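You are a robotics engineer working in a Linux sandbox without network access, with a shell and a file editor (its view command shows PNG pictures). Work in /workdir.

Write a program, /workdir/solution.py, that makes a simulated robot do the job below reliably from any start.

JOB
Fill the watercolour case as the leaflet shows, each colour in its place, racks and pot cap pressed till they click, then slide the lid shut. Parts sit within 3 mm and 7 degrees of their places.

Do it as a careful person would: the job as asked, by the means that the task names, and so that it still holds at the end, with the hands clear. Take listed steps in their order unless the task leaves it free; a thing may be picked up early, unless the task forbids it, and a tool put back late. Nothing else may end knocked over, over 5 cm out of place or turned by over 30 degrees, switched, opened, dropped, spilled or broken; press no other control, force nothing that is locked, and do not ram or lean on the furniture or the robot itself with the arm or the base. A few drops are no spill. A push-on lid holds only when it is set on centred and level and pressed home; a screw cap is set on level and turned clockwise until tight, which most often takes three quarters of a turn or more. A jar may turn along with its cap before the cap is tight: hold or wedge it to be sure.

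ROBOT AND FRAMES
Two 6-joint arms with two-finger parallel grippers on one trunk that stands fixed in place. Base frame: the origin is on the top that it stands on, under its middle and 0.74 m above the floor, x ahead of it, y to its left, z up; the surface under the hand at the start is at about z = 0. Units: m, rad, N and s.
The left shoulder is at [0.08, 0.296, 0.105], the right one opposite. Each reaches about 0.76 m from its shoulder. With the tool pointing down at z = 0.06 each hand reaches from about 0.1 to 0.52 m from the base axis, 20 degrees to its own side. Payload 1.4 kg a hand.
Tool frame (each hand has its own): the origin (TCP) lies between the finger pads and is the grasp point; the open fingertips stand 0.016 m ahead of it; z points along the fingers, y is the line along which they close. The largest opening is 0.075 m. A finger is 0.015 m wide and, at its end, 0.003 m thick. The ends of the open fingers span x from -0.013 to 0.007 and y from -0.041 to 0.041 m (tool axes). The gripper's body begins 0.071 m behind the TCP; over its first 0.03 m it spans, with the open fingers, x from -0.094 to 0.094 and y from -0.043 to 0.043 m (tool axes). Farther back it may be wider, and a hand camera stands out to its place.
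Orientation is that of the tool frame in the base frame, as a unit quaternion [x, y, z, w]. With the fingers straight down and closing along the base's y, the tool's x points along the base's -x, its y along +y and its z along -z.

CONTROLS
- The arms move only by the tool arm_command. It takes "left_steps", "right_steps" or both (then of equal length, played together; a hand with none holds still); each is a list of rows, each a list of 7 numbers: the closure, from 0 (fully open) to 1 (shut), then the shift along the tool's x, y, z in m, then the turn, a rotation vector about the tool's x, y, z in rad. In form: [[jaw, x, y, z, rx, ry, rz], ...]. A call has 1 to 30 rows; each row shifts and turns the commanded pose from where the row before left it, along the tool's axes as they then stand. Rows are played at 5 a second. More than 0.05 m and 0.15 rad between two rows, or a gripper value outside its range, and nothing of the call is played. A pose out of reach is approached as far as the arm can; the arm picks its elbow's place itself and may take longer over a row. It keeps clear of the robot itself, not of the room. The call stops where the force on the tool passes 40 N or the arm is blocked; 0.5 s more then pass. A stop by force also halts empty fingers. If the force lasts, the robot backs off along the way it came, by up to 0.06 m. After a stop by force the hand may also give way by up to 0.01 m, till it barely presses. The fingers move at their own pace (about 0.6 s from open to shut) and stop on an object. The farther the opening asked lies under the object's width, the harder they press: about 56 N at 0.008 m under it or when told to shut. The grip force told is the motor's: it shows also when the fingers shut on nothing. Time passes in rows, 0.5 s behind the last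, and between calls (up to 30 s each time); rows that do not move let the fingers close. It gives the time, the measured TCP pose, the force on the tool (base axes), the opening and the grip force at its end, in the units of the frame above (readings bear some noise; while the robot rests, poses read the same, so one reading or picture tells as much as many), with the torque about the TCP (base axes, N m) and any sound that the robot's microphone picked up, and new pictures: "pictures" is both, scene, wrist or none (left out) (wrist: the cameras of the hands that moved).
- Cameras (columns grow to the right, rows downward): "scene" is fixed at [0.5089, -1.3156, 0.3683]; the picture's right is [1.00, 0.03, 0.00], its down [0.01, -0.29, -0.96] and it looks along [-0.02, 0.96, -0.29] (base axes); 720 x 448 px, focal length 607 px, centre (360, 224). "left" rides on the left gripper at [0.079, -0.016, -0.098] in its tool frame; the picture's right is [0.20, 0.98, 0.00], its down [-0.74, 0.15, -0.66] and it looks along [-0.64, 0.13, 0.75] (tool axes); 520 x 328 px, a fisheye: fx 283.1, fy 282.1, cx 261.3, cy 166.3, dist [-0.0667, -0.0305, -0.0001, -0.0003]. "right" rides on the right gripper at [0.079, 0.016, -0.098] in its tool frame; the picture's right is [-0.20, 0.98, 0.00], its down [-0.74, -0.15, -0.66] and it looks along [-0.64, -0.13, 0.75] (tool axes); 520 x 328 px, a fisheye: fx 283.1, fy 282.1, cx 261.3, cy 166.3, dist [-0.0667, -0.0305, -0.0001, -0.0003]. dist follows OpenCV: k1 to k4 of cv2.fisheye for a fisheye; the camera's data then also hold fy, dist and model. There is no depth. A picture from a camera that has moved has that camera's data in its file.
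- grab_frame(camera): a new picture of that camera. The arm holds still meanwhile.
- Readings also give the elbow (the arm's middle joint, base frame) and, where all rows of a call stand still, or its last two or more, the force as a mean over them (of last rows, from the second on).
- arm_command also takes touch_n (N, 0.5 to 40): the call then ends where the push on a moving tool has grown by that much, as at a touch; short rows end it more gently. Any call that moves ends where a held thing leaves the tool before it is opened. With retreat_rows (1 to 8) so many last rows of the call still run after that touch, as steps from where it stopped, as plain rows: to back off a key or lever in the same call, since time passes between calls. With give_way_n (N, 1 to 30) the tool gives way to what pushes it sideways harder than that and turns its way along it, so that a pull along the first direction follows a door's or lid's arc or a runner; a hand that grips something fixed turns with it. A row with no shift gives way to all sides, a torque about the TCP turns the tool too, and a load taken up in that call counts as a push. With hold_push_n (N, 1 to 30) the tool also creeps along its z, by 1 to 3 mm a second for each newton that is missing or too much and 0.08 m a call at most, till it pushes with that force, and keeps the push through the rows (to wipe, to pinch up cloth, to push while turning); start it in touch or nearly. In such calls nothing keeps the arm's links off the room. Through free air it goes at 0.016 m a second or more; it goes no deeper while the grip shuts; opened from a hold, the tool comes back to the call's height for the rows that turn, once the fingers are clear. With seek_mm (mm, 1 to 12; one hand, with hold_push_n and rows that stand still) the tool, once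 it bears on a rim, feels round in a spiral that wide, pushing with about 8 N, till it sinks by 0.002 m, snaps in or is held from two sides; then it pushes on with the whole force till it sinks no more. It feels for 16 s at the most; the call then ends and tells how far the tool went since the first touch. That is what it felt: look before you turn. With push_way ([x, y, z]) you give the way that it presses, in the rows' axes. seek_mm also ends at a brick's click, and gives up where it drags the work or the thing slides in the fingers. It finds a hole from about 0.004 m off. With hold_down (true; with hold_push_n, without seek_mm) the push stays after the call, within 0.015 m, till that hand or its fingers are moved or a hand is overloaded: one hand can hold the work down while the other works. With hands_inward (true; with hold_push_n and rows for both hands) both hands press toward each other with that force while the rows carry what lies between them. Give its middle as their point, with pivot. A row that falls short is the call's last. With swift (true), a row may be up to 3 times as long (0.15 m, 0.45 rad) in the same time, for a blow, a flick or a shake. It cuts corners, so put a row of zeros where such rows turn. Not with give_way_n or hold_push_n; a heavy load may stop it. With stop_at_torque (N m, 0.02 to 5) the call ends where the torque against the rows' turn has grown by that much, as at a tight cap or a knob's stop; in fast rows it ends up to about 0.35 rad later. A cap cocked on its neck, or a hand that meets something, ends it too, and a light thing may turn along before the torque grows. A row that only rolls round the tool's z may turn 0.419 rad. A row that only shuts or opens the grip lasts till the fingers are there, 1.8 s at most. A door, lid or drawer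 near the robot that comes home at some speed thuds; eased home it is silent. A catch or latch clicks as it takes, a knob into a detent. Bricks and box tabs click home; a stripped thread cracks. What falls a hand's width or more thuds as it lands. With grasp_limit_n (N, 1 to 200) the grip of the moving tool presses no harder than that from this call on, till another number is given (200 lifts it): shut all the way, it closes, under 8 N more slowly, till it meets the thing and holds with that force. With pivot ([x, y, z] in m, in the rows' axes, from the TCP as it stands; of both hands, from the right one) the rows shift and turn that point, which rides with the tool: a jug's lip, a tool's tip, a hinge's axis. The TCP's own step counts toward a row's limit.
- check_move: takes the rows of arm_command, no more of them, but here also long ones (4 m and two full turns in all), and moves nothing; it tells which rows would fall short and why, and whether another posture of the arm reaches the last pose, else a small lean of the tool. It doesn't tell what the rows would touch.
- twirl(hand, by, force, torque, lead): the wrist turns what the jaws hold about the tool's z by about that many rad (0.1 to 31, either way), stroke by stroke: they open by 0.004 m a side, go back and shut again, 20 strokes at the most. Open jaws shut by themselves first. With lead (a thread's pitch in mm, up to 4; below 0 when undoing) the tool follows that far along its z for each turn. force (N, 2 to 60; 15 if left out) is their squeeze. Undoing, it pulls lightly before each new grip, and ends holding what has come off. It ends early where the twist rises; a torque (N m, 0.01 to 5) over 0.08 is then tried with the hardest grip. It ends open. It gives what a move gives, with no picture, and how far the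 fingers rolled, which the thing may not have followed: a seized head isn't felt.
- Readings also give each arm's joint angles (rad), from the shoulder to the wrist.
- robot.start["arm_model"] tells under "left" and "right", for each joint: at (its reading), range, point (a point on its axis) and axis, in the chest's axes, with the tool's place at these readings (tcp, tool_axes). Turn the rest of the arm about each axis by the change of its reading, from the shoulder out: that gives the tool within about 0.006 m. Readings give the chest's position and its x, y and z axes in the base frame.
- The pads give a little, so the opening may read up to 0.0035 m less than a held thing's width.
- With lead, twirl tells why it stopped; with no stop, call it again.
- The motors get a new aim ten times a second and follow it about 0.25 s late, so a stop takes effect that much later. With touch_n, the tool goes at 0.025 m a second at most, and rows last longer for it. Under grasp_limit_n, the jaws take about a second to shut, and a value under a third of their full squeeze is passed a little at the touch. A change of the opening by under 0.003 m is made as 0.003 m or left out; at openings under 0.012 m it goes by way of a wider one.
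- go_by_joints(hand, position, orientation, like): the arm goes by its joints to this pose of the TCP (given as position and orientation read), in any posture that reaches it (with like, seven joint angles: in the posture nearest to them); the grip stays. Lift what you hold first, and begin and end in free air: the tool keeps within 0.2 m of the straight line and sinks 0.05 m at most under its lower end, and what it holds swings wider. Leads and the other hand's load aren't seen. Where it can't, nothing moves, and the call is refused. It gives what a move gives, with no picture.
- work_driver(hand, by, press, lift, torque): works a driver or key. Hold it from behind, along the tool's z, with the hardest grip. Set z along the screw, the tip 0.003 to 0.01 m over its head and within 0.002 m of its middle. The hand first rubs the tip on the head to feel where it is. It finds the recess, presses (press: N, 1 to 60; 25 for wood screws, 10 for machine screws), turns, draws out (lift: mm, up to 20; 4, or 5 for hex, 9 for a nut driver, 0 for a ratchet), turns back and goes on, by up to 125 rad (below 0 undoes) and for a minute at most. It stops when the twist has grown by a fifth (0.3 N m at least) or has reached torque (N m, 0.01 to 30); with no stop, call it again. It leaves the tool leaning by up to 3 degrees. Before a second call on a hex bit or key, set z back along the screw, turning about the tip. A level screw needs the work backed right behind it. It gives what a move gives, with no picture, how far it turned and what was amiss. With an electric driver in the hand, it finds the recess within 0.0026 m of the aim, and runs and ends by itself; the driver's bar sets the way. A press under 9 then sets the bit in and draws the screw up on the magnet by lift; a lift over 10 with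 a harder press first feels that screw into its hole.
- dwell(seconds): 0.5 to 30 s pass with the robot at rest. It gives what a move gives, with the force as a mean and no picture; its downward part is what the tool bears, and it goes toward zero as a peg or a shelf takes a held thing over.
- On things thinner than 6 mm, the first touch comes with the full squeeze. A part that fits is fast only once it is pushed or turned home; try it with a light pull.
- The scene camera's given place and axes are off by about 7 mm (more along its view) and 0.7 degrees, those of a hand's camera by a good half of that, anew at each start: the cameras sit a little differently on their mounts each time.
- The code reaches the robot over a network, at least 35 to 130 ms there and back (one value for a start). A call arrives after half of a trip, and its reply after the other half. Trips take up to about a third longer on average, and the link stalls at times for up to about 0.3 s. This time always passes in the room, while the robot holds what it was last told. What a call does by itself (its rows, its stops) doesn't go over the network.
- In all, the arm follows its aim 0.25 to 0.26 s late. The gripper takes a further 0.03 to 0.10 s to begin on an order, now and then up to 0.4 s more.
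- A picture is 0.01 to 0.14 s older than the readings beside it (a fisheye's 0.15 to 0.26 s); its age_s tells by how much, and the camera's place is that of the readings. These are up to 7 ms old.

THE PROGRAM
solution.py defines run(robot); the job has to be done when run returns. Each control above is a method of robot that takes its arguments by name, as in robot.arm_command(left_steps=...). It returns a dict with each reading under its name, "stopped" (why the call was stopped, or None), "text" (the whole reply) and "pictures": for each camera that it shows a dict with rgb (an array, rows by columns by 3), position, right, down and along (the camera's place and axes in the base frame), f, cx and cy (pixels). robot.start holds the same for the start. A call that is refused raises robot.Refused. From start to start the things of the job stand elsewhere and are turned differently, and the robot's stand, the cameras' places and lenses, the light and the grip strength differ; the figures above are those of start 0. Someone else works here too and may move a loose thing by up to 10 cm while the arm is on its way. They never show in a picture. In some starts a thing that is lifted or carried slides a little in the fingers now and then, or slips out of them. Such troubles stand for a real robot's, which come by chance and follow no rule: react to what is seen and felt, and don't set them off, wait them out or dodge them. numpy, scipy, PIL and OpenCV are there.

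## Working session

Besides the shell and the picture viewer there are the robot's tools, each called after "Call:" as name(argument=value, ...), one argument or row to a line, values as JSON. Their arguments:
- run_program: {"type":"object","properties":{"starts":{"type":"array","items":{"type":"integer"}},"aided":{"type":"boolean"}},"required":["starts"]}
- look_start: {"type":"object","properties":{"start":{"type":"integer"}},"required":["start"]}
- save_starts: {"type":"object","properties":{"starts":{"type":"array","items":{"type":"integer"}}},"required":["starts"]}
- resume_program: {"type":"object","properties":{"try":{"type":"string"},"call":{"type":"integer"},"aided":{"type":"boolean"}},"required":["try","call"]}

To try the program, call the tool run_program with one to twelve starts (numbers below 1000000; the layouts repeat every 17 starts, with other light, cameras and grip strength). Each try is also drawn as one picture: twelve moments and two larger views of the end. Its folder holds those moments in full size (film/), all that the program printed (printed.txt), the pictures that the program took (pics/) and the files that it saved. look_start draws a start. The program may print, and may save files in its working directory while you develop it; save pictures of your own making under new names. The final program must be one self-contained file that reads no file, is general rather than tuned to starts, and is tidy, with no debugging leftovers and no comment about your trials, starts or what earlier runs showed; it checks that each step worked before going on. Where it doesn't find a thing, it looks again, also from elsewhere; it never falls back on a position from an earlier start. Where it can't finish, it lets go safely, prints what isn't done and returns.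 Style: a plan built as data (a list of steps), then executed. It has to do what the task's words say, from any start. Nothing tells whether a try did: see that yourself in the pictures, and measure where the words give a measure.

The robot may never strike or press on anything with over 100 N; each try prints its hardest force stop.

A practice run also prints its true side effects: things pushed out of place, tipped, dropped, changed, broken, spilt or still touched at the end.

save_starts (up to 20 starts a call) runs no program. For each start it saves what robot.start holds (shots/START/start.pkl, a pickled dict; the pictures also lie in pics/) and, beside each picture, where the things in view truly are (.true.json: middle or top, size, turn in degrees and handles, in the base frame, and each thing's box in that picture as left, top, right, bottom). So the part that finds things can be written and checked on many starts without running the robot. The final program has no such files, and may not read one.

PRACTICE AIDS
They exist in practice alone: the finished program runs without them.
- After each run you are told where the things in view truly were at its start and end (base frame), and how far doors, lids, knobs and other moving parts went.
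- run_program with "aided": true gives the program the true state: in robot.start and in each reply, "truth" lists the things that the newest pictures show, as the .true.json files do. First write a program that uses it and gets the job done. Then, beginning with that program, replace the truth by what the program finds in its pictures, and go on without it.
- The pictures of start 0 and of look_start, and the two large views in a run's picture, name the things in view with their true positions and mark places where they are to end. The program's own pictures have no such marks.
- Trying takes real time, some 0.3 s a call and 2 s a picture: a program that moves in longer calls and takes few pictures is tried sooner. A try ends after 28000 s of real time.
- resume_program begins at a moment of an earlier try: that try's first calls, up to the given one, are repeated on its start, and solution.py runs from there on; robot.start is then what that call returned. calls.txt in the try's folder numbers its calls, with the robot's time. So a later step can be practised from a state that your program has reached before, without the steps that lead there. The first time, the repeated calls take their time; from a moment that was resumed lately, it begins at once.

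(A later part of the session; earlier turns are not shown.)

```bash
cd /workdir && cat src/k_worker.py src/l_plan.py dev.py x4.py build.sh
```

```text
# ---------------------------------------------------------------- handling

GRIP_FORCES = {"pan": 30, "rack": 40, "well": 20, "pot": 20, "cap": 20, "brush": 25, "lid": 56}
IN_HAND_DOUBT = np.diag([0.003, 0.0005, 0.002, 0.02, 0.1, 0.02]) ** 2
TIP = MM * np.array([[-6, 0, 16], [7, 0, 16]])


@dataclass
class Step:
    name: str
    kind: Kind
    seat: tuple             # in the case, in mm
    rim: float = 0.0        # how far over the seat the edge lies that the part has to pass, in mm
    colour: str = None
    click: tuple = None     # where on the part to press it home, in mm

    @property
    def T(self):
        return pose(MM * np.array(self.seat))


def entries(step):
    """The ways to lead a part into its seat with one corner first, each as a list of poses in the case."""
    kind, rim = step.kind, step.rim
    if kind is BRUSH_KIND:
        return [step.T @ shift(MM * np.array([4, 2, 0]), 0, MM * np.array([25, 6, -2]))]
    ways = []
    for angle in np.arange(8) * np.pi / 4 if kind.round else np.arange(1, 8, 2) * np.pi / 4:
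        side = np.array([np.cos(angle), np.sin(angle), 0])
        corner = kind.half * (side if kind.round else np.round(side))
        drop = np.cross(UP, corner / kind.half ** 2) * (0.002 if kind.round else 0.0014)
        along = side * (-1 if kind is CAP_KIND else 1)
        stations = ((-5, rim + 25, 1), (-4.5, rim + 6, 1), (-4.5, rim - 4, 1), (5, rim - 5, 1), (5, rim - 7, 0))
        ways.append(np.array([step.T @ pose(corner + MM * (a * along + z * UP)) @ rot(lean * drop) @ pose(-corner)
                              for a, z, lean in stations]))
    return ways


class Worker:
    def __init__(self, robot):
        self.robot, self.arms = robot, [Arm(robot, "left"), Arm(robot, "right")]
        self.room, self.hands, self.busy = None, [], None

    def survey(self):
        view = View(self.robot.start["pictures"]["scene"])
        view.balance(grey_gain(view.rgb, ~view.blocked))
        view.blocked |= view.cover_balls(np.vstack([arm.balls() for arm in self.arms] + [MAST_BALLS]))
        bench = find_bench(view)
        room = self.room = Room(self.arms, bench)
        points = bench_points(room)

        def away(arm):
            return norm(arm.root[:2] - apply(bench, (-0.25, 0, 0))[:2])

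        main, second = sorted(self.arms, key=away)
        for arm in self.arms:
            arm.sync()
        self.hands, self.busy = [main], second
        self.use(main)
        views = scan(room, main, points, 5, (0, FULL_GAP, 0.03))
        if away(second) < 0.6:
            self.hands.append(second)
            self.use(second)
            own, others = (norm(points[:, :2] - arm.root[:2]) for arm in (second, main))
            views += scan(room, second, points[own < np.clip(others + 0.15, 0.35, away(second) + 0.05)], 14, (0, FULL_GAP, 0.03))
        calibrate(room, views)
        hulls = [apply(room.case.T, MM * box_corners(*upright(CASE_LENGTH, CASE_WIDTH, CASE_HEIGHT))),
                 apply(room.leaflet, MM * leaflet_corners())]
        find_parts(room, [view.without(hulls) for view in views], points)

    def use(self, arm):
        if self.busy is not arm:
            self.room.park(self.busy)
            self.busy = arm

    def go(self, arm, tool):
        """Travel to a pose of the tool and take a picture there."""
        self.use(arm)
        self.room.travel(arm, inverse(arm.root, tool), still=2)
        return self.room.look(arm)

    def spot(self, part, view, reach=0.01):
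        """Fit a part that should lie at rest in a picture."""
        kind = part.kind
        view = view.without([apply(other.T, other.kind.corners) for other in self.room.parts
                             if other is not part and other.seat is not None and other.kind is PAN_KIND])
        size = kind.half.max()
        T = sweep(view, kind.wire, part.T, reach, 0 if kind.round and part.T[2, 2] > 0.9 else reach / 3 / size / DEG, size)
        seen = examine(kind, T, [view], (0.003, 0.003, 0.0015, 0.02, 0.02, 0.05), (6, 4, 2.5))
        note("spot", part.kind.name, part.colour, "score %.2f" % seen.score, between(part.T, seen.T))
        if seen.score < 0.4:
            raise Trouble(f"the {part.kind.name} is not where it was")
        part.T = seen.T

    def spot_held(self, arm, view):
        kind, T, turn = arm.held.kind, view.tool @ arm.hold, both_parts(view.tool)
        found = fit(view, kind.wire, T, turn @ IN_HAND_DOUBT @ turn.T, (12, 8, 5, 3, 2), paint_at(view, kind, T),
                    hidden=lambda points, eye: behind(*(apply(inv(self.room.case.T), p) for p in (points, eye)), CASE_WALLS[:4]))
        note("held score %.2f n %d" % (found.score, found.count), between(arm.hold, inv(view.tool) @ found.T))
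        arm.hold, arm.held.T = inv(view.tool) @ found.T, found.T

    def spot_case(self, view):
        """The case's pose as a picture has it."""
        room = self.room
        view = view.without([apply(part.T, part.kind.corners) for part in room.parts])
        T = sweep(view, case_wire, room.case.T, 0.01, 3, 0.1)
        found = fit(view, case_wire, T, (0.003, 0.003, 0.003, 0.01, 0.01, 0.02), (6, 4, 2.5))
        note("case score %.2f n %d" % (found.score, found.count), between(room.case.T, found.T))
        if found.score < 0.5:
            raise Trouble("the case is not where it was")
        room.case.T = level(found.T)
        for part in room.parts:
            if part.seat is not None:
                part.T = room.case.T @ part.seat
        return found.T

    def take(self, part, move):
        arm, grasp = move.arm, move.grasp
        arm.opening, part.T, allowance = grasp.width + SPARE, move.start, np.zeros(6)
        self.spot(part, self.go(arm, hover(part.T @ grasp.T)))
        for _ in range(3):
            wanted = part.T @ grasp.T
            arm.glide(hover(wanted, 0.012), nudge(wanted, allowance), still=2)
            allowance[:3] += between(arm.tool, wanted)[:3]
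            self.spot(part, self.room.look(arm), 0.004)
            miss = inv(part.T @ grasp.T) @ arm.tool
            note("miss", between(np.eye(4), miss))
            if np.all(np.abs(apply(miss, PAD) - PAD) < (0.0025, 0.004, 0.0015)):
                break
        arm.grip(0, grasp_limit_n=GRIP_FORCES[part.kind.name])
        note("gap %.1f" % (arm.gap / MM), arm.reply[arm.name + "_grip_force"])
        if not -0.005 < arm.gap - grasp.width < 0.003:
            raise Trouble(f"the {part.kind.name} was not gripped")
        arm.held, arm.hold = part, inv(pose((apply(miss, PAD) - PAD) * (1, 0, 1))) @ inv(grasp.T)
        arm.glide(hover(arm.tool), pace=0.02)

    def release(self, arm, opening):
        """Let go and draw back; a picture from there."""
        arm.held.T, arm.held = arm.tool @ arm.hold, None
        arm.grip(opening)
        arm.glide(hover(arm.tool), still=2)
        return self.room.look(arm)

    def put(self, part, move):
        arm = move.arm
        self.spot_held(arm, self.go(arm, hover(move.end @ inv(arm.hold))))
        wanted = move.end @ inv(arm.hold)
        arm.glide(hover(wanted, 0.012), shift(z=-0.002) @ wanted, pace=0.008)
        note("put", between(wanted, arm.tool))
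        view = self.release(arm, move.grasp.width + SPARE)
        part.T = level(part.T @ inv(move.end) @ level(move.end)) @ inv(level(move.end)) @ move.end
        self.spot(part, view)

    def insert(self, part, move, step):
        arm, room = move.arm, self.room
        equal = inv(room.case.T @ step.T) @ move.end
        view = self.go(arm, hover(move.end @ inv(arm.hold)))
        for _ in range(4):
            self.spot_held(arm, view)
            case = self.spot_case(view)
            ways = case @ np.array(entries(step)) @ equal @ inv(arm.hold)
            load = np.c_[apply(arm.hold, part.kind.rim), np.zeros(len(part.kind.rim))]
            boxes = [box for box in room.boxes([part]) if (box[0][2, 3] + MM * box[2][2]) > MM * (step.seat[2] + step.rim + 1.5)]
            q = inverse(arm.root, ways)
            gaps = np.minimum(room.clearance(arm, q[:, :3], arm.gap, load, boxes).min(1), room.clearance(arm, q, arm.gap, None, boxes).min(1))
            note("ways", (np.nan_to_num(gaps, nan=-1) / MM).round(1).tolist())
            way = ways[np.nan_to_num(gaps, nan=-1).argmax()]
            arm.glide(*way[:2], still=0)
            arm.glide(*way[2:], pace=0.006)
            arm.push(-3 * UP, pace=0.008, still=2)
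            view = room.look(arm)
            self.spot_held(arm, view)
            off = between(np.eye(4), inv(self.spot_case(view) @ step.T) @ part.T @ inv(equal))
            note("OFF", off, arm.force)
            if norm(off[:2]) < 0.002 and off[2] < MM * step.rim:
                break
            arm.glide(hover(arm.tool), still=2)
            view = room.look(arm)
        else:
            raise Trouble(f"the {step.name} would not go in")
        view = self.release(arm, move.grasp.width + 0.006)
        case = self.spot_case(view)
        part.T = case @ step.T @ equal
        self.spot(part, view, 0.004)
        note("SEATED", between(np.eye(4), inv(case @ step.T) @ part.T @ inv(equal)))
        part.seat = step.T @ equal
        if step.click:
            self.press(arm, apply(case @ step.T, MM * np.array(step.click)))

    def press(self, arm, point):
        """Press on a point with the shut fingers till it clicks."""
        arm.grip(0)
        tips = apply(arm.tool, TIP)
        lowest = np.average(tips, 0, np.exp((tips[:, 2].min() - tips[:, 2]) / 0.002))
        touch = pose(point - lowest) @ arm.tool
        arm.glide(hover(touch, 0.012), shift(z=-0.001) @ touch)
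        heard = []
        for force in (6, 12, 17, 22, 28):
            arm.push(-force * UP, pace=0.01, still=2)
            note("press", force, between(touch, arm.tool), arm.force)
            heard.append(arm.reply.get("heard"))
            if "snap" in heard:
                break
        arm.glide(hover(touch), still=2)

    def install(self, step):
        room = self.room
        part = min((part for part in room.parts if part.kind is step.kind and part.seat is None and part.colour == step.colour),
                   key=lambda part: norm(part.middle - apply(room.case.T, step.T[:3, 3])))
        while part.seat is None:
            beneath = [other for other in room.parts if other.seat is not None and other.kind in (RACK_KIND, POT_KIND)
                       and norm((other.seat - step.T)[:2, 3]) < other.kind.half.max()]
            move = first_move(room, self.hands, part, room.case.T @ step.T, beneath)
            if move is None:
                raise Trouble(f"the {step.name} is out of reach")
            note("==", step.name, move.arm.name, move.last)
            self.take(part, move)
            if move.last:
                self.insert(part, move, step)
            else:
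                self.put(part, move)


# ---------------------------------------------------------------- the job, in the leaflet's order

PLAN = [
    *(Step("rack", RACK_KIND, (*seat, 10.5), 2.5, click=(CELL_PITCH / 2, 0, RACK[2])) for seat in RACK_SEATS),
    *(Step(colour + " pan", PAN_KIND, (RACK_SEATS[k // 5][0] + CELL_PITCH * (k % 5 - 2), RACK_SEATS[k // 5][1], 12.5), 8, colour)
      for k, colour in enumerate(PAINTS)),
    *(Step("well", WELL_KIND, (*seat, 15.4), 3) for seat in WELL_SEATS),
    Step("pot", POT_KIND, (*POT_SEAT, 15.4), 3),
    Step("cap", CAP_KIND, (*POT_SEAT, 32), 7.4, click=(0, 0, CAP[1])),
    Step("brush", BRUSH_KIND, (-38, 0, 27), 4),
]


# ================================================================ development harness
import pickle, io, glob as _glob, traceback, time as _time
np.set_printoptions(precision=1, suppress=True, linewidth=200)
QUIET = False
class Spy:
    def __init__(s, robot, count=0):
        s.robot, s.count, s.log, s.start, s.Refused, s.views = robot, count, [], robot.start, robot.Refused, []
    def __getattr__(s, name):
        def call(**k):
            s.count += 1
            r = getattr(s.robot, name)(**k)
            s.log.append((s.count, name, {a: b for a, b in k.items() if 'steps' not in a}, {a: b for a, b in r.items() if a != 'pictures'}))
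            extra = [l for l in r['text'].split('\n') if not l.startswith(('left', 'right', 'chest', 'clock'))]
            if name != 'grab_frame' and extra: note('  >>', ' | '.join(extra)[:300])
            return r
        return call
SPY = None
LINES = []
def note(*items):
    def show(x):
        if isinstance(x, np.ndarray) and x.shape == (6,): return '[%.1f %.1f %.1f | %.1f %.1f %.1f]' % (*(x[:3] / MM), *(x[3:] / DEG))
        return str(x)
    line = ' '.join([str(SPY.count if SPY else '')] + [show(x) for x in items])
    LINES.append(line)
    if not QUIET: print(line)
def _shared():
    out = {n: v for n, v in globals().items() if isinstance(v, (type, Kind, type(note))) and getattr(v, '__module__', None) == note.__module__}
    out['SPY'] = SPY
    return out
def dump(obj, path):
    names = {id(v): n for n, v in _shared().items() if v is not None}
    class P(pickle.Pickler):
        def persistent_id(s, o): return names.get(id(o))
    with open(path, 'wb') as f: P(f).dump(obj)
def undump(path):
    class U(pickle.Unpickler):
        def persistent_load(s, n): return globals()[n]
    with open(path, 'rb') as f: return U(f).load()
def checkpoint(w, name):
    dump((SPY.count, w), f'ck_{name}.pkl'); note('CHECKPOINT', name)
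_look = Room.look
def _spied_look(room, arm):
    v = _look(room, arm)
    if SPY is not None and room.case is not None:
        SPY.views.append(dict(call=SPY.count, rgb=v.rgb, T=v.T, tool=v.tool, gap=v.gap, arm=arm.name, blocked=np.packbits(v.blocked), gain=v.gain, focal=v.focal, centre=v.centre, dist=v.dist,
                              case=room.case.T, parts=[(p.kind.name, p.T, p.colour) for p in room.parts], hold=arm.hold, held=arm.held and arm.held.kind.name))
    return v
Room.look = _spied_look
def run(robot):
    global SPY
    SPY = Spy(robot)
    try:
        if RESUME:
            SPY.count, w = undump(_glob.glob('/workdir/runs/%s*/ck_%s.pkl' % RESUME)[0])
        else:
            w = Worker(SPY)
        experiment(w)
    except Exception:
        print(" | ".join(l.strip() for l in traceback.format_exc(limit=-4).split("\n")[1:] if "~" not in l and "^" not in l)[-600:])
    finally:
        pickle.dump(dict(log=SPY.log, views=SPY.views), open('log.pkl', 'wb')); open('notes.txt', 'w').write('\n'.join(LINES) + '\n')
def pick(w, name, colour=None, k=0):
    return [p for p in w.room.parts if p.kind.name == name and (colour is None or p.colour == colour)][k]
RESUME = ('014', 's1')
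def experiment(w):
    global QUIET
    QUIET = True
    if not RESUME: w.survey(); w.use(w.hands[0])
    for k, step in list(enumerate(PLAN))[int(RESUME[1][1:]) if RESUME else 0:]:
        checkpoint(w, 's%d' % k)
        w.install(step)
    checkpoint(w, 'full')
#!/bin/bash
# build.sh [extra files]: lib.py = all of src; solution.py = src + extras
cd /workdir; cat src/*.py > lib.py; cat src/*.py "$@" > solution.py
```

```bash
cd /workdir && cat src/a_geometry.py src/b_vision.py
```

```text
"""Fill the watercolour case as its leaflet shows and slide the lid shut.

The hand cameras do the measuring: wire models of the case and its parts are fitted to the edges
in their pictures, which also calibrates the soft arms. The job is the list PLAN at the end.
Poses are 4 x 4 matrices in the base frame; a part's origin is the middle of its underside.
"""
from copy import copy
from dataclasses import dataclass
from functools import cache

import cv2
import numpy as np
from scipy.linalg import block_diag
from scipy.spatial.transform import Rotation

MM = 0.001
DEG = np.pi / 180
UP = np.array([0.0, 0.0, 1.0])


class Trouble(Exception):
    """A step did not work out."""


# ---------------------------------------------------------------- poses (most take stacks of them)

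def pose(at=(0, 0, 0), turn=None):
    at = np.asarray(at, float)
    T = np.tile(np.eye(4), at.shape[:-1] + (1, 1))
    T[..., :3, 3] = at
    if turn is not None:
        T[..., :3, :3] = turn
    return T


def shift(x=0.0, y=0.0, z=0.0):
    return pose(np.stack(np.broadcast_arrays(x, y, z), -1))


def spin(axis, angle):
    T = np.tile(np.eye(4), np.shape(angle) + (1, 1))
    a, b = (axis + 1) % 3, (axis + 2) % 3
    T[..., a, a] = T[..., b, b] = np.cos(angle)
    T[..., b, a] = np.sin(angle)
    T[..., a, b] = -np.sin(angle)
    return T


def rot_x(angle):
    return spin(0, angle)


def rot_y(angle):
    return spin(1, angle)


def rot_z(angle):
    return spin(2, angle)


def rot(vector):
    return pose(turn=cv2.Rodrigues(np.array(vector, float))[0])


def flat(x, y, yaw, z=0.0):
    return shift(x, y, z) @ rot_z(yaw)


def inv(T):
    turn = np.swapaxes(T[..., :3, :3], -1, -2)
    return pose(-(turn @ T[..., :3, 3:])[..., 0], turn)


def apply(T, points):
    moved = np.asarray(points) @ np.swapaxes(T[..., :3, :3], -1, -2)
    return moved + (T[..., :3, 3] if np.ndim(points) == 1 else T[..., None, :3, 3])


def rotvec(T):
    return Rotation.from_matrix(T[..., :3, :3]).as_rotvec()


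def nudge(T, step):
    """T shifted by step[:3] and turned about its own origin by step[3:], in base axes."""
    return pose(T[:3, 3] + step[:3], rot(step[3:])[:3, :3] @ T[:3, :3])


def between(A, B):
    """The nudge that takes A to B."""
    return np.concatenate([B[..., :3, 3] - A[..., :3, 3], rotvec(B @ inv(A))], -1)


def yaw_of(T):
    return np.arctan2(T[..., 1, 0], T[..., 0, 0])


def tilt_of(T):
    return np.arccos(np.clip(T[..., 2, 2], -1, 1))


def level(T, z=0.0):
    return flat(*T[:2, 3], yaw_of(T), z)


def levelled(T):
    """T turned the short way so that one of its axes stands upright."""
    axis = np.abs(T[2, :3]).argmax()
    way = np.cross(T[:3, axis] * np.sign(T[2, axis]), UP)
    return nudge(T, np.r_[0, 0, 0, unit(way) * np.arcsin(norm(way))])


def wrap(angle, period=2 * np.pi):
    return (angle + period / 2) % period - period / 2


def norm(v):
    return np.sqrt((np.asarray(v) ** 2).sum(-1))


def unit(v):
    return v / (norm(v)[..., None] + 1e-12)


def ramp(value, low, high):
    return np.clip((value - low) / (high - low), 0, 1)


def combinations(*choices):
    """Every combination of the choices, as one flat array for each."""
    return [grid.ravel() for grid in np.meshgrid(*choices, indexing="ij")]


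def box_distance(points, low, high):
    """Signed distance of points from an axis-aligned box."""
    d = np.maximum(np.asarray(low) - points, points - np.asarray(high))
    return norm(np.maximum(d, 0)) + np.minimum(d.max(-1), 0)


def ball_gap(balls, others):
    """The least gap between two sets of balls (x, y, z, radius)."""
    apart = norm(balls[..., :, None, :3] - others[..., None, :, :3])
    return (apart - balls[..., :, None, 3] - others[..., None, :, 3]).min((-1, -2))


def placed(T, balls):
    centres = apply(T, balls[:, :3])
    return np.concatenate([centres, np.broadcast_to(balls[:, 3:], centres.shape[:-1] + (1,))], -1)


DOWN = rot_y(np.pi)


# ---------------------------------------------------------------- arm kinematics
# Joints: base yaw, shoulder, elbow, wrist pitch, wrist yaw, roll; the same signs for both arms.

SHOULDER, UPPER_ARM, FOREARM, WRIST = 0.02, 0.264, (0.245, 0.06), 0.074
TOOL = np.array([0.044, 0.0, 0.1662])
JOINT_LOW = np.array([-2.58, -1.53, 0.25, -1.535, -1.53, -2.055])
JOINT_HIGH = np.array([2.58, 2.05, 3.05, 1.535, 1.53, 2.055])
JOINT_AXES = (2, 1, 1, 1, 0, 2)


def links(root, q):
    """The frames that the six joints turn, and the tool's."""
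    q = np.moveaxis(q, -1, 0)
    base = pose(root) @ rot_z(q[0])
    shoulder = base @ shift(SHOULDER) @ rot_y(q[1])
    elbow = shoulder @ shift(z=UPPER_ARM) @ rot_y(q[2] - np.pi / 2)
    pitch = elbow @ shift(FOREARM[0], 0, FOREARM[1]) @ rot_y(q[3] - np.pi / 2)
    centre = pitch @ shift(z=-WRIST) @ rot_x(q[4])
    roll = centre @ rot_z(q[5])
    return base, shoulder, elbow, pitch, centre, roll, roll @ DOWN @ pose(TOOL)


def forward(root, q):
    return links(root, q)[-1]


def inverse(root, T):
    """Joint angles for a tool pose; not a number where it is too far away."""
    centre = apply(T, -TOOL) - root
    yaw = np.arctan2(centre[..., 1], centre[..., 0])
    M = rot_z(-yaw) @ T @ DOWN
    pitch = np.arctan2(M[..., 0, 2], M[..., 2, 2])
    r = norm(centre[..., :2]) - SHOULDER + WRIST * np.sin(pitch)
    z = centre[..., 2] + WRIST * np.cos(pitch)
    fore = np.hypot(*FOREARM)
    cosine = (r * r + z * z - UPPER_ARM ** 2 - fore ** 2) / (2 * UPPER_ARM * fore)
    bend = np.where(np.abs(cosine) <= 1, np.arccos(np.clip(cosine, -1, 1)), np.nan)
    shoulder = np.arctan2(r, z) - np.arctan2(fore * np.sin(bend), UPPER_ARM + fore * cosine)
    elbow = bend + np.arctan2(FOREARM[1], FOREARM[0])
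    return np.stack([yaw, shoulder, elbow, pitch - shoulder - elbow + np.pi,
                     -np.arcsin(np.clip(M[..., 1, 2], -1, 1)), np.arctan2(M[..., 1, 0], M[..., 1, 1])], -1)


def twists(frames, axes, point):
    """As columns, the nudges of a point that turns about an axis of each frame give."""
    return np.array([[*np.cross(F[:3, axis], point - F[:3, 3]), *F[:3, axis]] for F, axis in zip(frames, axes)]).T


def jacobian(root, q, point):
    return twists(links(root, q), JOINT_AXES, point)


# The robot as balls (x, y, z, radius). The hand's are in the tool frame, a finger's y from its pad.
FINGER_BALLS = MM * np.array([
    [4.5, 1.3, 14, 2], [-3, 1.3, 14, 2], [4.5, 2, 6, 2.5], [-8, 2, 6, 2.5], [4, 2.5, -2, 3],
    [-11, 2.5, -2, 3], [3, 3.5, -11, 4], [-14, 3.5, -11, 4], [2, 5.5, -21, 6], [-18, 5.5, -21, 6],
    [0, 8, -32, 8], [-22, 8, -32, 8], [-3, 11, -45, 11], [-27, 11, -45, 11],
    [-3, 12, -60, 12], [-45, 11, -50, 11], [-65, 12, -61, 12], [-83, 12, -66, 11]])
BODY_BALLS = MM * np.array(
    [[x, y, -80, 12] for x in (0, -28, -56, -83) for y in (-33, 0, 33)]
    + [[-44, 0, z, 36] for z in (-112, -140, -170)] + [[x, 0, -108, 10] for x in (5, 30, 55)])
CAMERA_BALL = MM * np.array([87, 0, -107, 21])
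HAND_OUTLINE = MM * np.array([[0, 0, -20, 55], [-45, 0, -80, 65], [-44, 0, -150, 42], [20, 0, -95, 50], [85, 0, -107, 40]])
UPPER_BALLS = np.array([[0, 0, z, 0.04] for z in np.linspace(0, UPPER_ARM, 7)])
FORE_BALLS = np.array([[x, 0, FOREARM[1], 0.038] for x in np.linspace(0.03, FOREARM[0], 6)])
MOTOR_BALLS = np.array([[0.035, 0, -WRIST, 0.038], [0.072, 0, -WRIST, 0.04]])
PILLAR_BALLS = np.array([[0, 0, -0.09, 0.038], [0, 0, -0.06, 0.038]])
MAST_BALLS = np.array([[0, 0, 0.015, 0.052], [0, 0, 0.06, 0.045]]
                      + [[-0.31 * s, 0, 0.07 + 0.95 * s, 0.026] for s in np.arange(0.03, 0.75, 0.035)])


def hand_balls(side, gap):
    camera = CAMERA_BALL + (0, -0.018 * side, 0, 0)
    return np.vstack([(FINGER_BALLS + (0, gap / 2, 0, 0)) * (1, s, 1, 1) for s in (1, -1)]
                     + [BODY_BALLS, camera])


def arm_balls(root, q):
    """Balls round the pillar and upper arm, balls round the forearm and wrist, and the tool pose."""
    base, shoulder, elbow, pitch, _, _, tool = links(root, q)
    upper = np.concatenate([placed(base, PILLAR_BALLS), placed(shoulder, UPPER_BALLS)], -2)
    return upper, np.concatenate([placed(elbow, FORE_BALLS), placed(pitch, MOTOR_BALLS)], -2), tool

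# ---------------------------------------------------------------- pictures

class View:
    """A picture, its lens, the camera's pose T and the pixels that show nothing of use."""

    def __init__(self, picture):
        self.rgb = np.asarray(picture["rgb"])
        self.focal = np.array([picture["f"], picture.get("fy", picture["f"])])
        self.centre = np.array([picture["cx"], picture["cy"]])
        self.dist = picture.get("dist")
        axes = np.array([picture["right"], picture["down"], picture["along"]]).T
        self.T = pose(picture["position"], Rotation.from_matrix(axes).as_matrix())
        rows, columns = np.indices(self.rgb.shape[:2])
        self.off_lens = np.zeros(self.rgb.shape[:2], bool)
        if self.dist is not None:
            self.off_lens = np.hypot(columns - self.centre[0], rows - self.centre[1]) > 0.88 * self.focal[0]
        self.blocked = self.off_lens.copy()
        self.gain = np.ones(3, np.float32)
        self._tone = None

    @property
    def eye(self):
        return self.T[:3, 3]

    @property
    def tone(self):
        """The white-balanced picture on a square-root scale, on which grain is about even."""
        if self._tone is None:
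            smooth = cv2.GaussianBlur(self.rgb.astype(np.float32), (0, 0), 0.6)
            self._tone = np.sqrt(smooth * self.gain + 4)
        return self._tone

    def balance(self, gain):
        self.gain, self._tone = np.float32(gain), None

    def project(self, points):
        local = (points - self.T[:3, 3]) @ self.T[:3, :3]
        if self.dist is None:
            return local[..., :2] / np.maximum(local[..., 2:], 1e-3) * self.focal + self.centre
        radius = np.hypot(local[..., 0], local[..., 1]) + 1e-12
        angle = np.arctan2(radius, local[..., 2])
        bent = np.minimum(angle, 1.2) ** 2
        bent = angle * np.polyval([*self.dist[::-1], 1], bent)
        return local[..., :2] * (bent / radius)[..., None] * self.focal + self.centre

    def sees(self, pixels, blocked=None):
        blocked = self.blocked if blocked is None else blocked
        u, v = np.round(pixels[..., 0]).astype(int), np.round(pixels[..., 1]).astype(int)
        height, width = blocked.shape
        inside = (u > 1) & (u < width - 2) & (v > 1) & (v < height - 2)
        return inside & ~blocked[np.clip(v, 0, height - 1), np.clip(u, 0, width - 1)]

    def cover(self, hulls, margin=2):
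        """The pixels covered by convex bodies, each given by its corners."""
        mask = np.zeros(self.blocked.shape, np.uint8)
        for corners in hulls:
            points = (corners[:, None] + np.linspace(0, 1, 5)[:, None, None, None]
                      * (corners[None] - corners[:, None])).reshape(-1, 3)
            points = points[unit(points - self.eye) @ self.T[:3, 2] > 0.2]
            if len(points) > 2:
                cv2.fillConvexPoly(mask, cv2.convexHull(np.int32(self.project(points) + 0.5)), 1)
        return cv2.dilate(mask, np.ones((2 * margin + 1,) * 2, np.uint8)) > 0

    def without(self, hulls):
        """The same view with these convex bodies in the way."""
        view = copy(self)
        view._tone, view.blocked = self.tone, self.blocked | self.cover(hulls, 1)
        return view

    def cover_balls(self, balls):
        mask = np.zeros(self.blocked.shape, np.uint8)
        rays = balls[:, :3] - self.eye
        for ball, ray, pixel in zip(balls, rays, self.project(balls[:, :3])):
            if unit(ray) @ self.T[:3, 2] > 0.3:
                radius = int(1.25 * self.focal[0] * ball[3] / norm(ray)) + 3
                cv2.circle(mask, (int(pixel[0]), int(pixel[1])), radius, 1, -1)
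        return mask > 0


def sample(image, pixels, how=cv2.INTER_LINEAR):
    grid = np.float32(pixels if pixels.ndim == 3 else pixels[None])
    values = cv2.remap(image, grid[..., 0], grid[..., 1], how, borderMode=cv2.BORDER_REPLICATE)
    return values if pixels.ndim == 3 else values[0]


def warmth(tone):
    """Log of red over blue: above zero on wood, below it on the boards."""
    return 2 * np.log(tone[..., 0] / tone[..., 2])


def likeness(tone, colour):
    """From 0 to 1, how much pixels look like a colour, lit or in shadow."""
    ratio = 2 * np.log(tone / colour)
    light = ratio.mean(-1, keepdims=True)
    spread = 0.12 + 0.35 * np.std(2 * np.log(colour))
    return np.exp(-((ratio - light) ** 2).mean(-1) / (2 * spread ** 2) - light[..., 0] ** 2 / (2 * 0.55 ** 2))


# ---------------------------------------------------------------- wire models
# A wire is an array of rows (point, tangent, look). Seen from outside, the face that an edge
# bounds lies to the left of its tangent, and the look tells how that face shows against the rest.

ANY, BRIGHT, DARK, LINE, PAINTED, WARM, COOL = range(7)


def edge(a, b, look=ANY, step=4.0):
    """Samples along a straight edge given in mm."""
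    a, b = np.array(a, float), np.array(b, float)
    count = max(2, int(round(norm(b - a) / step)))
    along = (np.arange(count)[:, None] + 0.5) / count
    return np.c_[MM * (a + along * (b - a)), np.tile(unit(b - a), (count, 1)), np.full(count, look)]


def loop(corners, look, step=4.0):
    return np.vstack([edge(a, b, look, step) for a, b in zip(corners, np.roll(corners, -1, 0))])


def rectangle(half_x, half_y, z, x=0.0, y=0.0):
    return np.array([[x + i * half_x, y + j * half_y, z] for i, j in ((1, -1), (1, 1), (-1, 1), (-1, -1))])


def ring(radius, z, look, x=0.0, y=0.0, count=32):
    c, s = np.cos(np.arange(count) * 2 * np.pi / count), np.sin(np.arange(count) * 2 * np.pi / count)
    return np.c_[MM * (x + radius * c), MM * (y + radius * s), np.full(count, MM * z), -s, c, 0 * c, np.full(count, look)]


def facing(wire, eye):
    """Which samples of a level, anticlockwise outline lie on sides that the eye sees."""
    return (np.cross(wire[:, 3:6], UP) * (eye - wire[:, :3])).sum(1) > 0


def silhouette(half_x, half_y, low, high, eye, look, step):
    """The level edges that outline an upright box: low on the near sides, high on the far ones."""
    wire = loop(rectangle(half_x, half_y, high), look, step)
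    wire[facing(wire, eye), 2] = MM * low
    return wire


def behind(points, eye, boxes):
    """Which points are hidden from the eye by any of the boxes (low, high; mm)."""
    way = eye - points
    way[np.abs(way) < 1e-9] = 1e-9
    hidden = np.zeros(len(points), bool)
    for low, high in boxes:
        a, b = (MM * (np.array(low) + 0.2) - points) / way, (MM * (np.array(high) - 0.2) - points) / way
        hidden |= np.minimum(np.maximum(a, b).min(1), 1) > np.maximum(np.minimum(a, b).max(1), 0)
    return hidden


def box_corners(low, high):
    return np.array([[x, y, z] for x in (low[0], high[0]) for y in (low[1], high[1]) for z in (low[2], high[2])])


# The case in mm: x runs to its open end, y to the row of warm colours.
CASE_LENGTH, CASE_WIDTH, CASE_HEIGHT = 128, 75, 51
INNER_LENGTH, INNER_WIDTH, SILL, FLOOR, DECK, DECK_EDGE = 120, 65, 41.6, 13, 18.4, 44
GROOVE = (42.7, 47.2)
POT_SEAT, WELL_SEATS = (83, 27.8), ((64, -30.1), (102, -30.1))
RACK_SEATS = ((-41.7, 26), (-41.7, -26))
CASE_WALLS = [((-CASE_LENGTH, INNER_WIDTH, 0), (CASE_LENGTH, CASE_WIDTH, CASE_HEIGHT)),
              ((-CASE_LENGTH, -CASE_WIDTH, 0), (CASE_LENGTH, -INNER_WIDTH, CASE_HEIGHT)),
              ((-CASE_LENGTH, -CASE_WIDTH, 0), (-INNER_LENGTH, CASE_WIDTH, CASE_HEIGHT)),
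              ((INNER_LENGTH, -CASE_WIDTH, 0), (CASE_LENGTH, CASE_WIDTH, SILL)),
              ((-CASE_LENGTH, -CASE_WIDTH, 0), (CASE_LENGTH, CASE_WIDTH, FLOOR)),
              ((DECK_EDGE, -CASE_WIDTH, 0), (CASE_LENGTH, CASE_WIDTH, DECK))]
BOARD_SIZE, BOARD_HEIGHT = (156.4, 132), 6
LEAFLET_WIDTH, LEAFLET_TOP = 211.5, (146, 266)


def case_outline(eye, up=UP):
    wire = silhouette(CASE_LENGTH, CASE_WIDTH, 0, CASE_HEIGHT, eye, WARM, 5)
    sill = (wire[:, 0] > MM * (CASE_LENGTH - 0.1)) & (np.abs(wire[:, 1]) < MM * INNER_WIDTH) & (wire[:, 2] > 0)
    wire[sill, 2] = MM * SILL
    return wire[~behind(wire[:, :3], eye, CASE_WALLS)]


def case_edges():
    a, b, top, x, y = CASE_LENGTH, CASE_WIDTH, CASE_HEIGHT, INNER_LENGTH, INNER_WIDTH
    lines = [((a, b, top), (-a, b, top)), ((-a, b, top), (-a, -b, top)), ((-a, -b, top), (a, -b, top)),
             ((a, -y, SILL), (a, y, SILL)), ((x, -y, SILL), (x, y, SILL))]
    floor = [((DECK_EDGE, y, FLOOR), (-x, y, FLOOR)), ((-x, y, FLOOR), (-x, -y, FLOOR)),
             ((-x, -y, FLOOR), (DECK_EDGE, -y, FLOOR)), ((DECK_EDGE, -y, DECK), (x, -y, DECK)),
             ((x, -y, DECK), (x, y, DECK)), ((x, y, DECK), (DECK_EDGE, y, DECK))]
    return np.vstack([edge(*line) for line in lines] + [edge(*line, BRIGHT) for line in floor]
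                     + [loop(rectangle(a, b, 0), DARK, 6)])


CASE_EDGES = case_edges()
CASE_MOUTH = loop(rectangle(INNER_LENGTH, INNER_WIDTH, CASE_HEIGHT)[::-1], ANY)
CASE_MOUTH = CASE_MOUTH[CASE_MOUTH[:, 0] < MM * (INNER_LENGTH - 0.1)]


def case_wire(eye, up=UP):
    seats = [ring(19.5, DECK, DARK, *POT_SEAT)] + [ring(16.5, DECK, DARK, *seat) for seat in WELL_SEATS]
    mouth = CASE_MOUTH.copy()
    inside = facing(mouth, eye)     # there the groove's lower edge shows better than the rim
    mouth[inside, 2], mouth[inside, 6] = MM * GROOVE[0], DARK
    wire = np.vstack([CASE_EDGES, mouth] + seats)
    return wire[~behind(wire[:, :3], eye, CASE_WALLS)]


def board_outline(eye, up=UP):
    return silhouette(*BOARD_SIZE, 0, BOARD_HEIGHT, eye, COOL, 6)


def board_wire(eye, up=UP):
    wire = silhouette(*BOARD_SIZE, 0, BOARD_HEIGHT, eye, DARK, 5)
    wire[wire[:, 2] > 0, 6] = ANY
    return wire


def leaflet_corners():
    (back, top), half = LEAFLET_TOP, LEAFLET_WIDTH
    return np.array([[0, half, 0], [0, -half, 0], [back, -half, top], [back, half, top]], float)


def leaflet_wire(eye, up=UP):
    return loop(leaflet_corners(), BRIGHT, 8)


PAN_BODY, PAINT = (10, 15, 11.5), (9.5, 14.5, 14)


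def pan_wire(eye, up=UP):
    """The paint's outline and the edges of the white body, whichever way up the pan lies."""
    wires = []
    if eye[2] > MM * PAINT[2] + 0.15 * norm(eye):
        wires.append(loop(rectangle(*PAINT), PAINTED, 2.2))
    half = np.array(PAN_BODY) / (1, 1, 2)
    middle = half * UP
    shown = {(axis, sign): sign * (eye[axis] / MM - middle[axis]) > half[axis] + 0.06 * norm(eye) / MM
             for axis in range(3) for sign in (1, -1)}
    for (axis, sign), visible in shown.items():
        if not visible or (axis, sign) == (2, 1):
            continue
        normal, u = sign * np.eye(3)[axis], np.eye(3)[(axis + 1) % 3]
        for out in (u, np.cross(normal, u), -u, -np.cross(normal, u)):
            other = (int(np.argmax(np.abs(out))), int(round(out.sum())))
            along, spot = np.cross(normal, out) * half, middle + (normal + out) * half
            if normal @ up > 0.7:
                wires.append(edge(spot - along, spot + along, BRIGHT, 2.2))
                if other == (2, 1) and not wires[0][0, 6] == PAINTED:
                    spot = (normal + UP) * PAINT
                    wires.append(edge(spot - 0.9 * along, spot + 0.9 * along, ANY, 2.2))
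            elif not shown[other] and other != (2, 1):
                wires.append(edge(spot - along, spot + along, ANY, 3))
    return np.vstack(wires)


RACK, CELL, CELL_PITCH, CELL_FLOOR = (61.5, 18.5, 10), (10.6, 15.6), 24, 2


def rack_top():
    cells = [loop(rectangle(*CELL, RACK[2], CELL_PITCH * i)[::-1], BRIGHT, 3.5) for i in range(-2, 3)]
    return np.vstack([loop(rectangle(*RACK), BRIGHT, 3)] + cells)


RACK_TOP = rack_top()


def rack_wire(eye, up=UP):
    return RACK_TOP


WELL, POT, CAP = (16.2, 17), (18.8, 24), (20.7, 10)
WELL_MOUTH = 13.6


def cylinder_wire(radius, height, eye, top, bottom=ANY):
    """The outline of a cylinder; top and bottom are the looks of its ends when they face the eye."""
    wires = []
    for z, look, sign in ((height, top, 1), (0, bottom, -1)):
        end = ring(radius, z, look, count=44) * (1, 1, 1, sign, sign, 1, 1)
        if sign * (eye[2] - MM * z) < 0.1 * norm(eye):
            end = ring(radius, z, ANY)
            end = end[facing(end, eye)]
        wires.append(end)
    if norm(eye[:2]) > 2.5 * MM * radius:
        for sign in (1, -1):
            angle = np.arctan2(eye[1], eye[0]) + sign * np.arccos(MM * radius / norm(eye[:2]))
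            x, y = radius * np.cos(angle), radius * np.sin(angle)
            wires.append(edge((x, y, 0), (x, y, height), ANY, 3.5))
    return np.vstack(wires)


def well_wire(eye, up=UP):
    mouth = ring(WELL_MOUTH, WELL[1], BRIGHT) * (1, 1, 1, -1, -1, -1, 1)
    return np.vstack([cylinder_wire(*WELL, eye, BRIGHT, BRIGHT)] + [mouth] * bool(eye[2] > 0.3 * norm(eye)))


def pot_wire(eye, up=UP):
    return cylinder_wire(*POT, eye, ANY)


def cap_wire(eye, up=UP):
    return cylinder_wire(*CAP, eye, PAINTED, PAINTED)


BRUSH_RADIUS, BRUSH_BUTT, BRUSH_NECK, BRUSH_FERRULE, BRUSH_TIP = 4.5, -80, 41, 64.5, 80


def brush_wire(eye, up=UP):
    """The outline of the handle, ferrule and hair; the origin lies on the axis, x runs to the tip."""
    side = BRUSH_RADIUS * unit(np.cross(eye, (1, 0, 0)))
    top = BRUSH_RADIUS * unit(eye * (0, 1, 1))
    butt, neck, end, tip = np.outer([BRUSH_BUTT + BRUSH_RADIUS, BRUSH_NECK, BRUSH_FERRULE, BRUSH_TIP - 3], (1, 0, 0))
    away = BRUSH_RADIUS * unit(np.cross(eye - MM * butt, side))
    return np.vstack([edge(butt - side, neck - side, PAINTED), edge(neck + side, butt + side, PAINTED),
                      edge(neck + top - 0.5 * side, neck + top + 0.5 * side, PAINTED, 0.7),
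                      edge(butt + away + 0.25 * side, butt + away - 0.25 * side, PAINTED, 0.6),
                      edge(neck - side, end - side), edge(end + side, neck + side),
                      edge(end - side, tip - 0.4 * side, WARM, 1.5), edge(tip + 0.4 * side, end + side, WARM, 1.5)])


LID, LID_LINE, HANDLE = (123.5, 68.5, 4.4), (118.5, 61.6), (22, 7, 21)


def lid_wire(eye, up=UP):
    return np.vstack([loop(rectangle(*LID_LINE, LID[2]), LINE, 4), loop(rectangle(*HANDLE), ANY, 2)])


# A finger's outline in mm from its pad: down the outer front edge, over the tip, up the back of the pad.
FINGER_EDGES = np.array([[[7, 21.6, -45], [7, 7.45, -11.1]], [[7, 7.45, -11.1], [7, 2.8, 15]],
                         [[7, 2.5, 16], [7, 0, 16]], [[-13.7, 0, 5], [-39, 0, -33]]])


def finger_wire(gap, eye):
    wires, gap = [], gap if gap > 0.0005 else -0.002
    for sign in (1, -1):
        pad_shown = gap > 0.02 and sign * eye[1] < gap / 2 - 0.012
        for ends, step in zip(FINGER_EDGES[:3 + pad_shown], (2.1, 2.1, 0.5, 2.7)):
            wires.append(edge(*((ends + (0, gap / MM / 2, 0)) * (1, sign, 1))[::sign], DARK, step))
    return np.vstack(wires)


def finger_hulls(gap):
    tip = [[7, 0, 16], [7, 2.7, 16], [-6.5, 0, 16], [-6.5, 2.7, 16]]
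    knee = [[7, 0, -11], [7, 7.5, -11], [-24.5, 0, -11], [-24.5, 7.5, -11]]
    root = [[7, 0, -70], [7, 25, -70], [7, 23.5, -49], [-61, 0, -65], [-61, 20, -65]]
    hulls = [(np.array(piece) + (0, gap / MM / 2, 0)) * (1, sign, 1)
             for piece in (tip + knee, knee + root) for sign in (1, -1)]
    return [MM * hull for hull in hulls + [box_corners((-90, -62, -85), (7, 62, -61))]]


# ---------------------------------------------------------------- fitting a wire to a picture

@dataclass
class Fit:
    T: np.ndarray
    score: float        # share of the visible samples that lie on an edge
    count: int          # visible samples
    info: np.ndarray    # what the picture alone tells about a nudge of T


def edge_strength(view, pixels, normals, looks, reach, blocked, paint):
    """Edges of the right look across each sample: their offsets in pixels and strengths, 0 to 1."""
    coarse = max(1.0, reach / 8)
    steps = np.arange(-reach - 2.5 * coarse, reach + 2.6 * coarse, 0.5 * coarse)
    line = pixels[:, None] + steps[:, None] * normals[:, None]
    along = normals[:, None, ::-1] * (1.3, -1.3)
    profile = sum(sample(view.tone, line + k * along, cv2.INTER_CUBIC) for k in (-1, 0, 1)) / 3
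    profile = np.maximum(profile, 1)
    change = profile[:, 5:-3] - profile[:, 3:-5]
    grey = profile.mean(2)
    inner, outer = profile[:, 8:], profile[:, :-8]
    size, rise = norm(change) / np.sqrt(3), change.mean(2)
    strength, trust = size.copy(), np.ones_like(size)
    for look in np.unique(looks):
        rows = looks == look
        if look in (BRIGHT, DARK):
            strength[rows] = rise[rows] * (1 if look == BRIGHT else -1)
        elif look == LINE:
            ridge = grey[rows, 4:-4] - 0.5 * (grey[rows, 8:] + grey[rows, :-8])
            sides = grey[rows, 4:-4] - np.maximum(grey[rows, 8:], grey[rows, :-8])
            strength[rows], trust[rows] = ridge, ramp(sides / np.maximum(ridge, 0.01), -0.3, 0.3)
        elif look == PAINTED and paint is not None:
            like = likeness(inner[rows], paint)
            trust[rows] = like * ramp(like - likeness(outer[rows], paint), -0.2, 0.15)
        elif look in (WARM, COOL):
            mask = ramp((1 if look == WARM else -1) * warmth(profile[rows]), 0.1, 0.35)
            strength[rows] = 2 * (mask[:, 5:-3] - mask[:, 3:-5])
    free = view.sees(line, blocked)
    free = free[:, 2:-6] & free[:, 6:-2]
    before, here, after = strength[:, :-2], strength[:, 1:-1], strength[:, 2:]
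    peak = (here > before) & (here >= after) & (here > 0.06) & free[:, 1:-1]
    offsets = steps[5:-5] + 0.25 * coarse * (before - after) / np.minimum(before - 2 * here + after, -1e-9)
    here = np.maximum(here, 0)
    return np.where(peak, offsets, 0), peak * trust[:, 1:-1] * here ** 2 / (here ** 2 + 0.2 ** 2)


def fit(view, wire_of, T, spread, reaches=(8, 5, 3, 2), paint=None, blocked=None, hidden=None, start=None):
    """The pose near T at which a wire lies on the picture's edges.

    spread holds the doubt in T as six deviations or as a covariance, both for a nudge.
    """
    blocked = view.blocked if blocked is None else blocked
    prior = np.diag(1 / np.square(spread)) if np.ndim(spread) == 1 else np.linalg.inv(spread)
    now = T if start is None else start
    for reach in np.repeat(reaches, 2):
        wire = wire_of(apply(inv(now), view.eye), now[2, :3])
        points = apply(now, wire[:, :3])
        pixels = view.project(points)
        shown = view.sees(pixels, blocked)
        if hidden is not None:
            shown &= ~hidden(points, view.eye)
        if shown.sum() < 6:
            return Fit(now, 0.0, 0, np.zeros((6, 6)))
        wire, points, pixels = wire[shown], points[shown], pixels[shown]
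        slopes = np.stack([view.project(points + 1e-5 * e) - pixels for e in np.eye(3)], 2) / 1e-5
        tangents = unit(np.einsum("nij,nj->ni", slopes, wire[:, 3:6] @ now[:3, :3].T))
        normals = tangents[:, ::-1] * (1, -1)
        across = np.einsum("ni,nij->nj", normals, slopes)
        J = np.c_[across, np.cross(points - now[:3, 3], across)]
        offsets, strengths = edge_strength(view, pixels, normals, wire[:, 6], reach + 1, blocked, paint)
        step, rows, moved = np.zeros(6), np.arange(len(J)), between(T, now)
        for _ in range(5):
            misses = offsets - (J @ step)[:, None]
            weights = strengths * np.exp(-0.5 * (misses / (reach / 2.5)) ** 2)
            best = weights.argmax(1)
            weight = weights[rows, best] / (0.3 + 0.1 * reach) ** 2
            info = J.T @ (J * weight[:, None])
            step = np.linalg.solve(info + prior, J.T @ (weight * offsets[rows, best]) - prior @ moved)
        now = nudge(now, step)
    return Fit(now, float(weights[rows, best].mean()), len(J), info)
```

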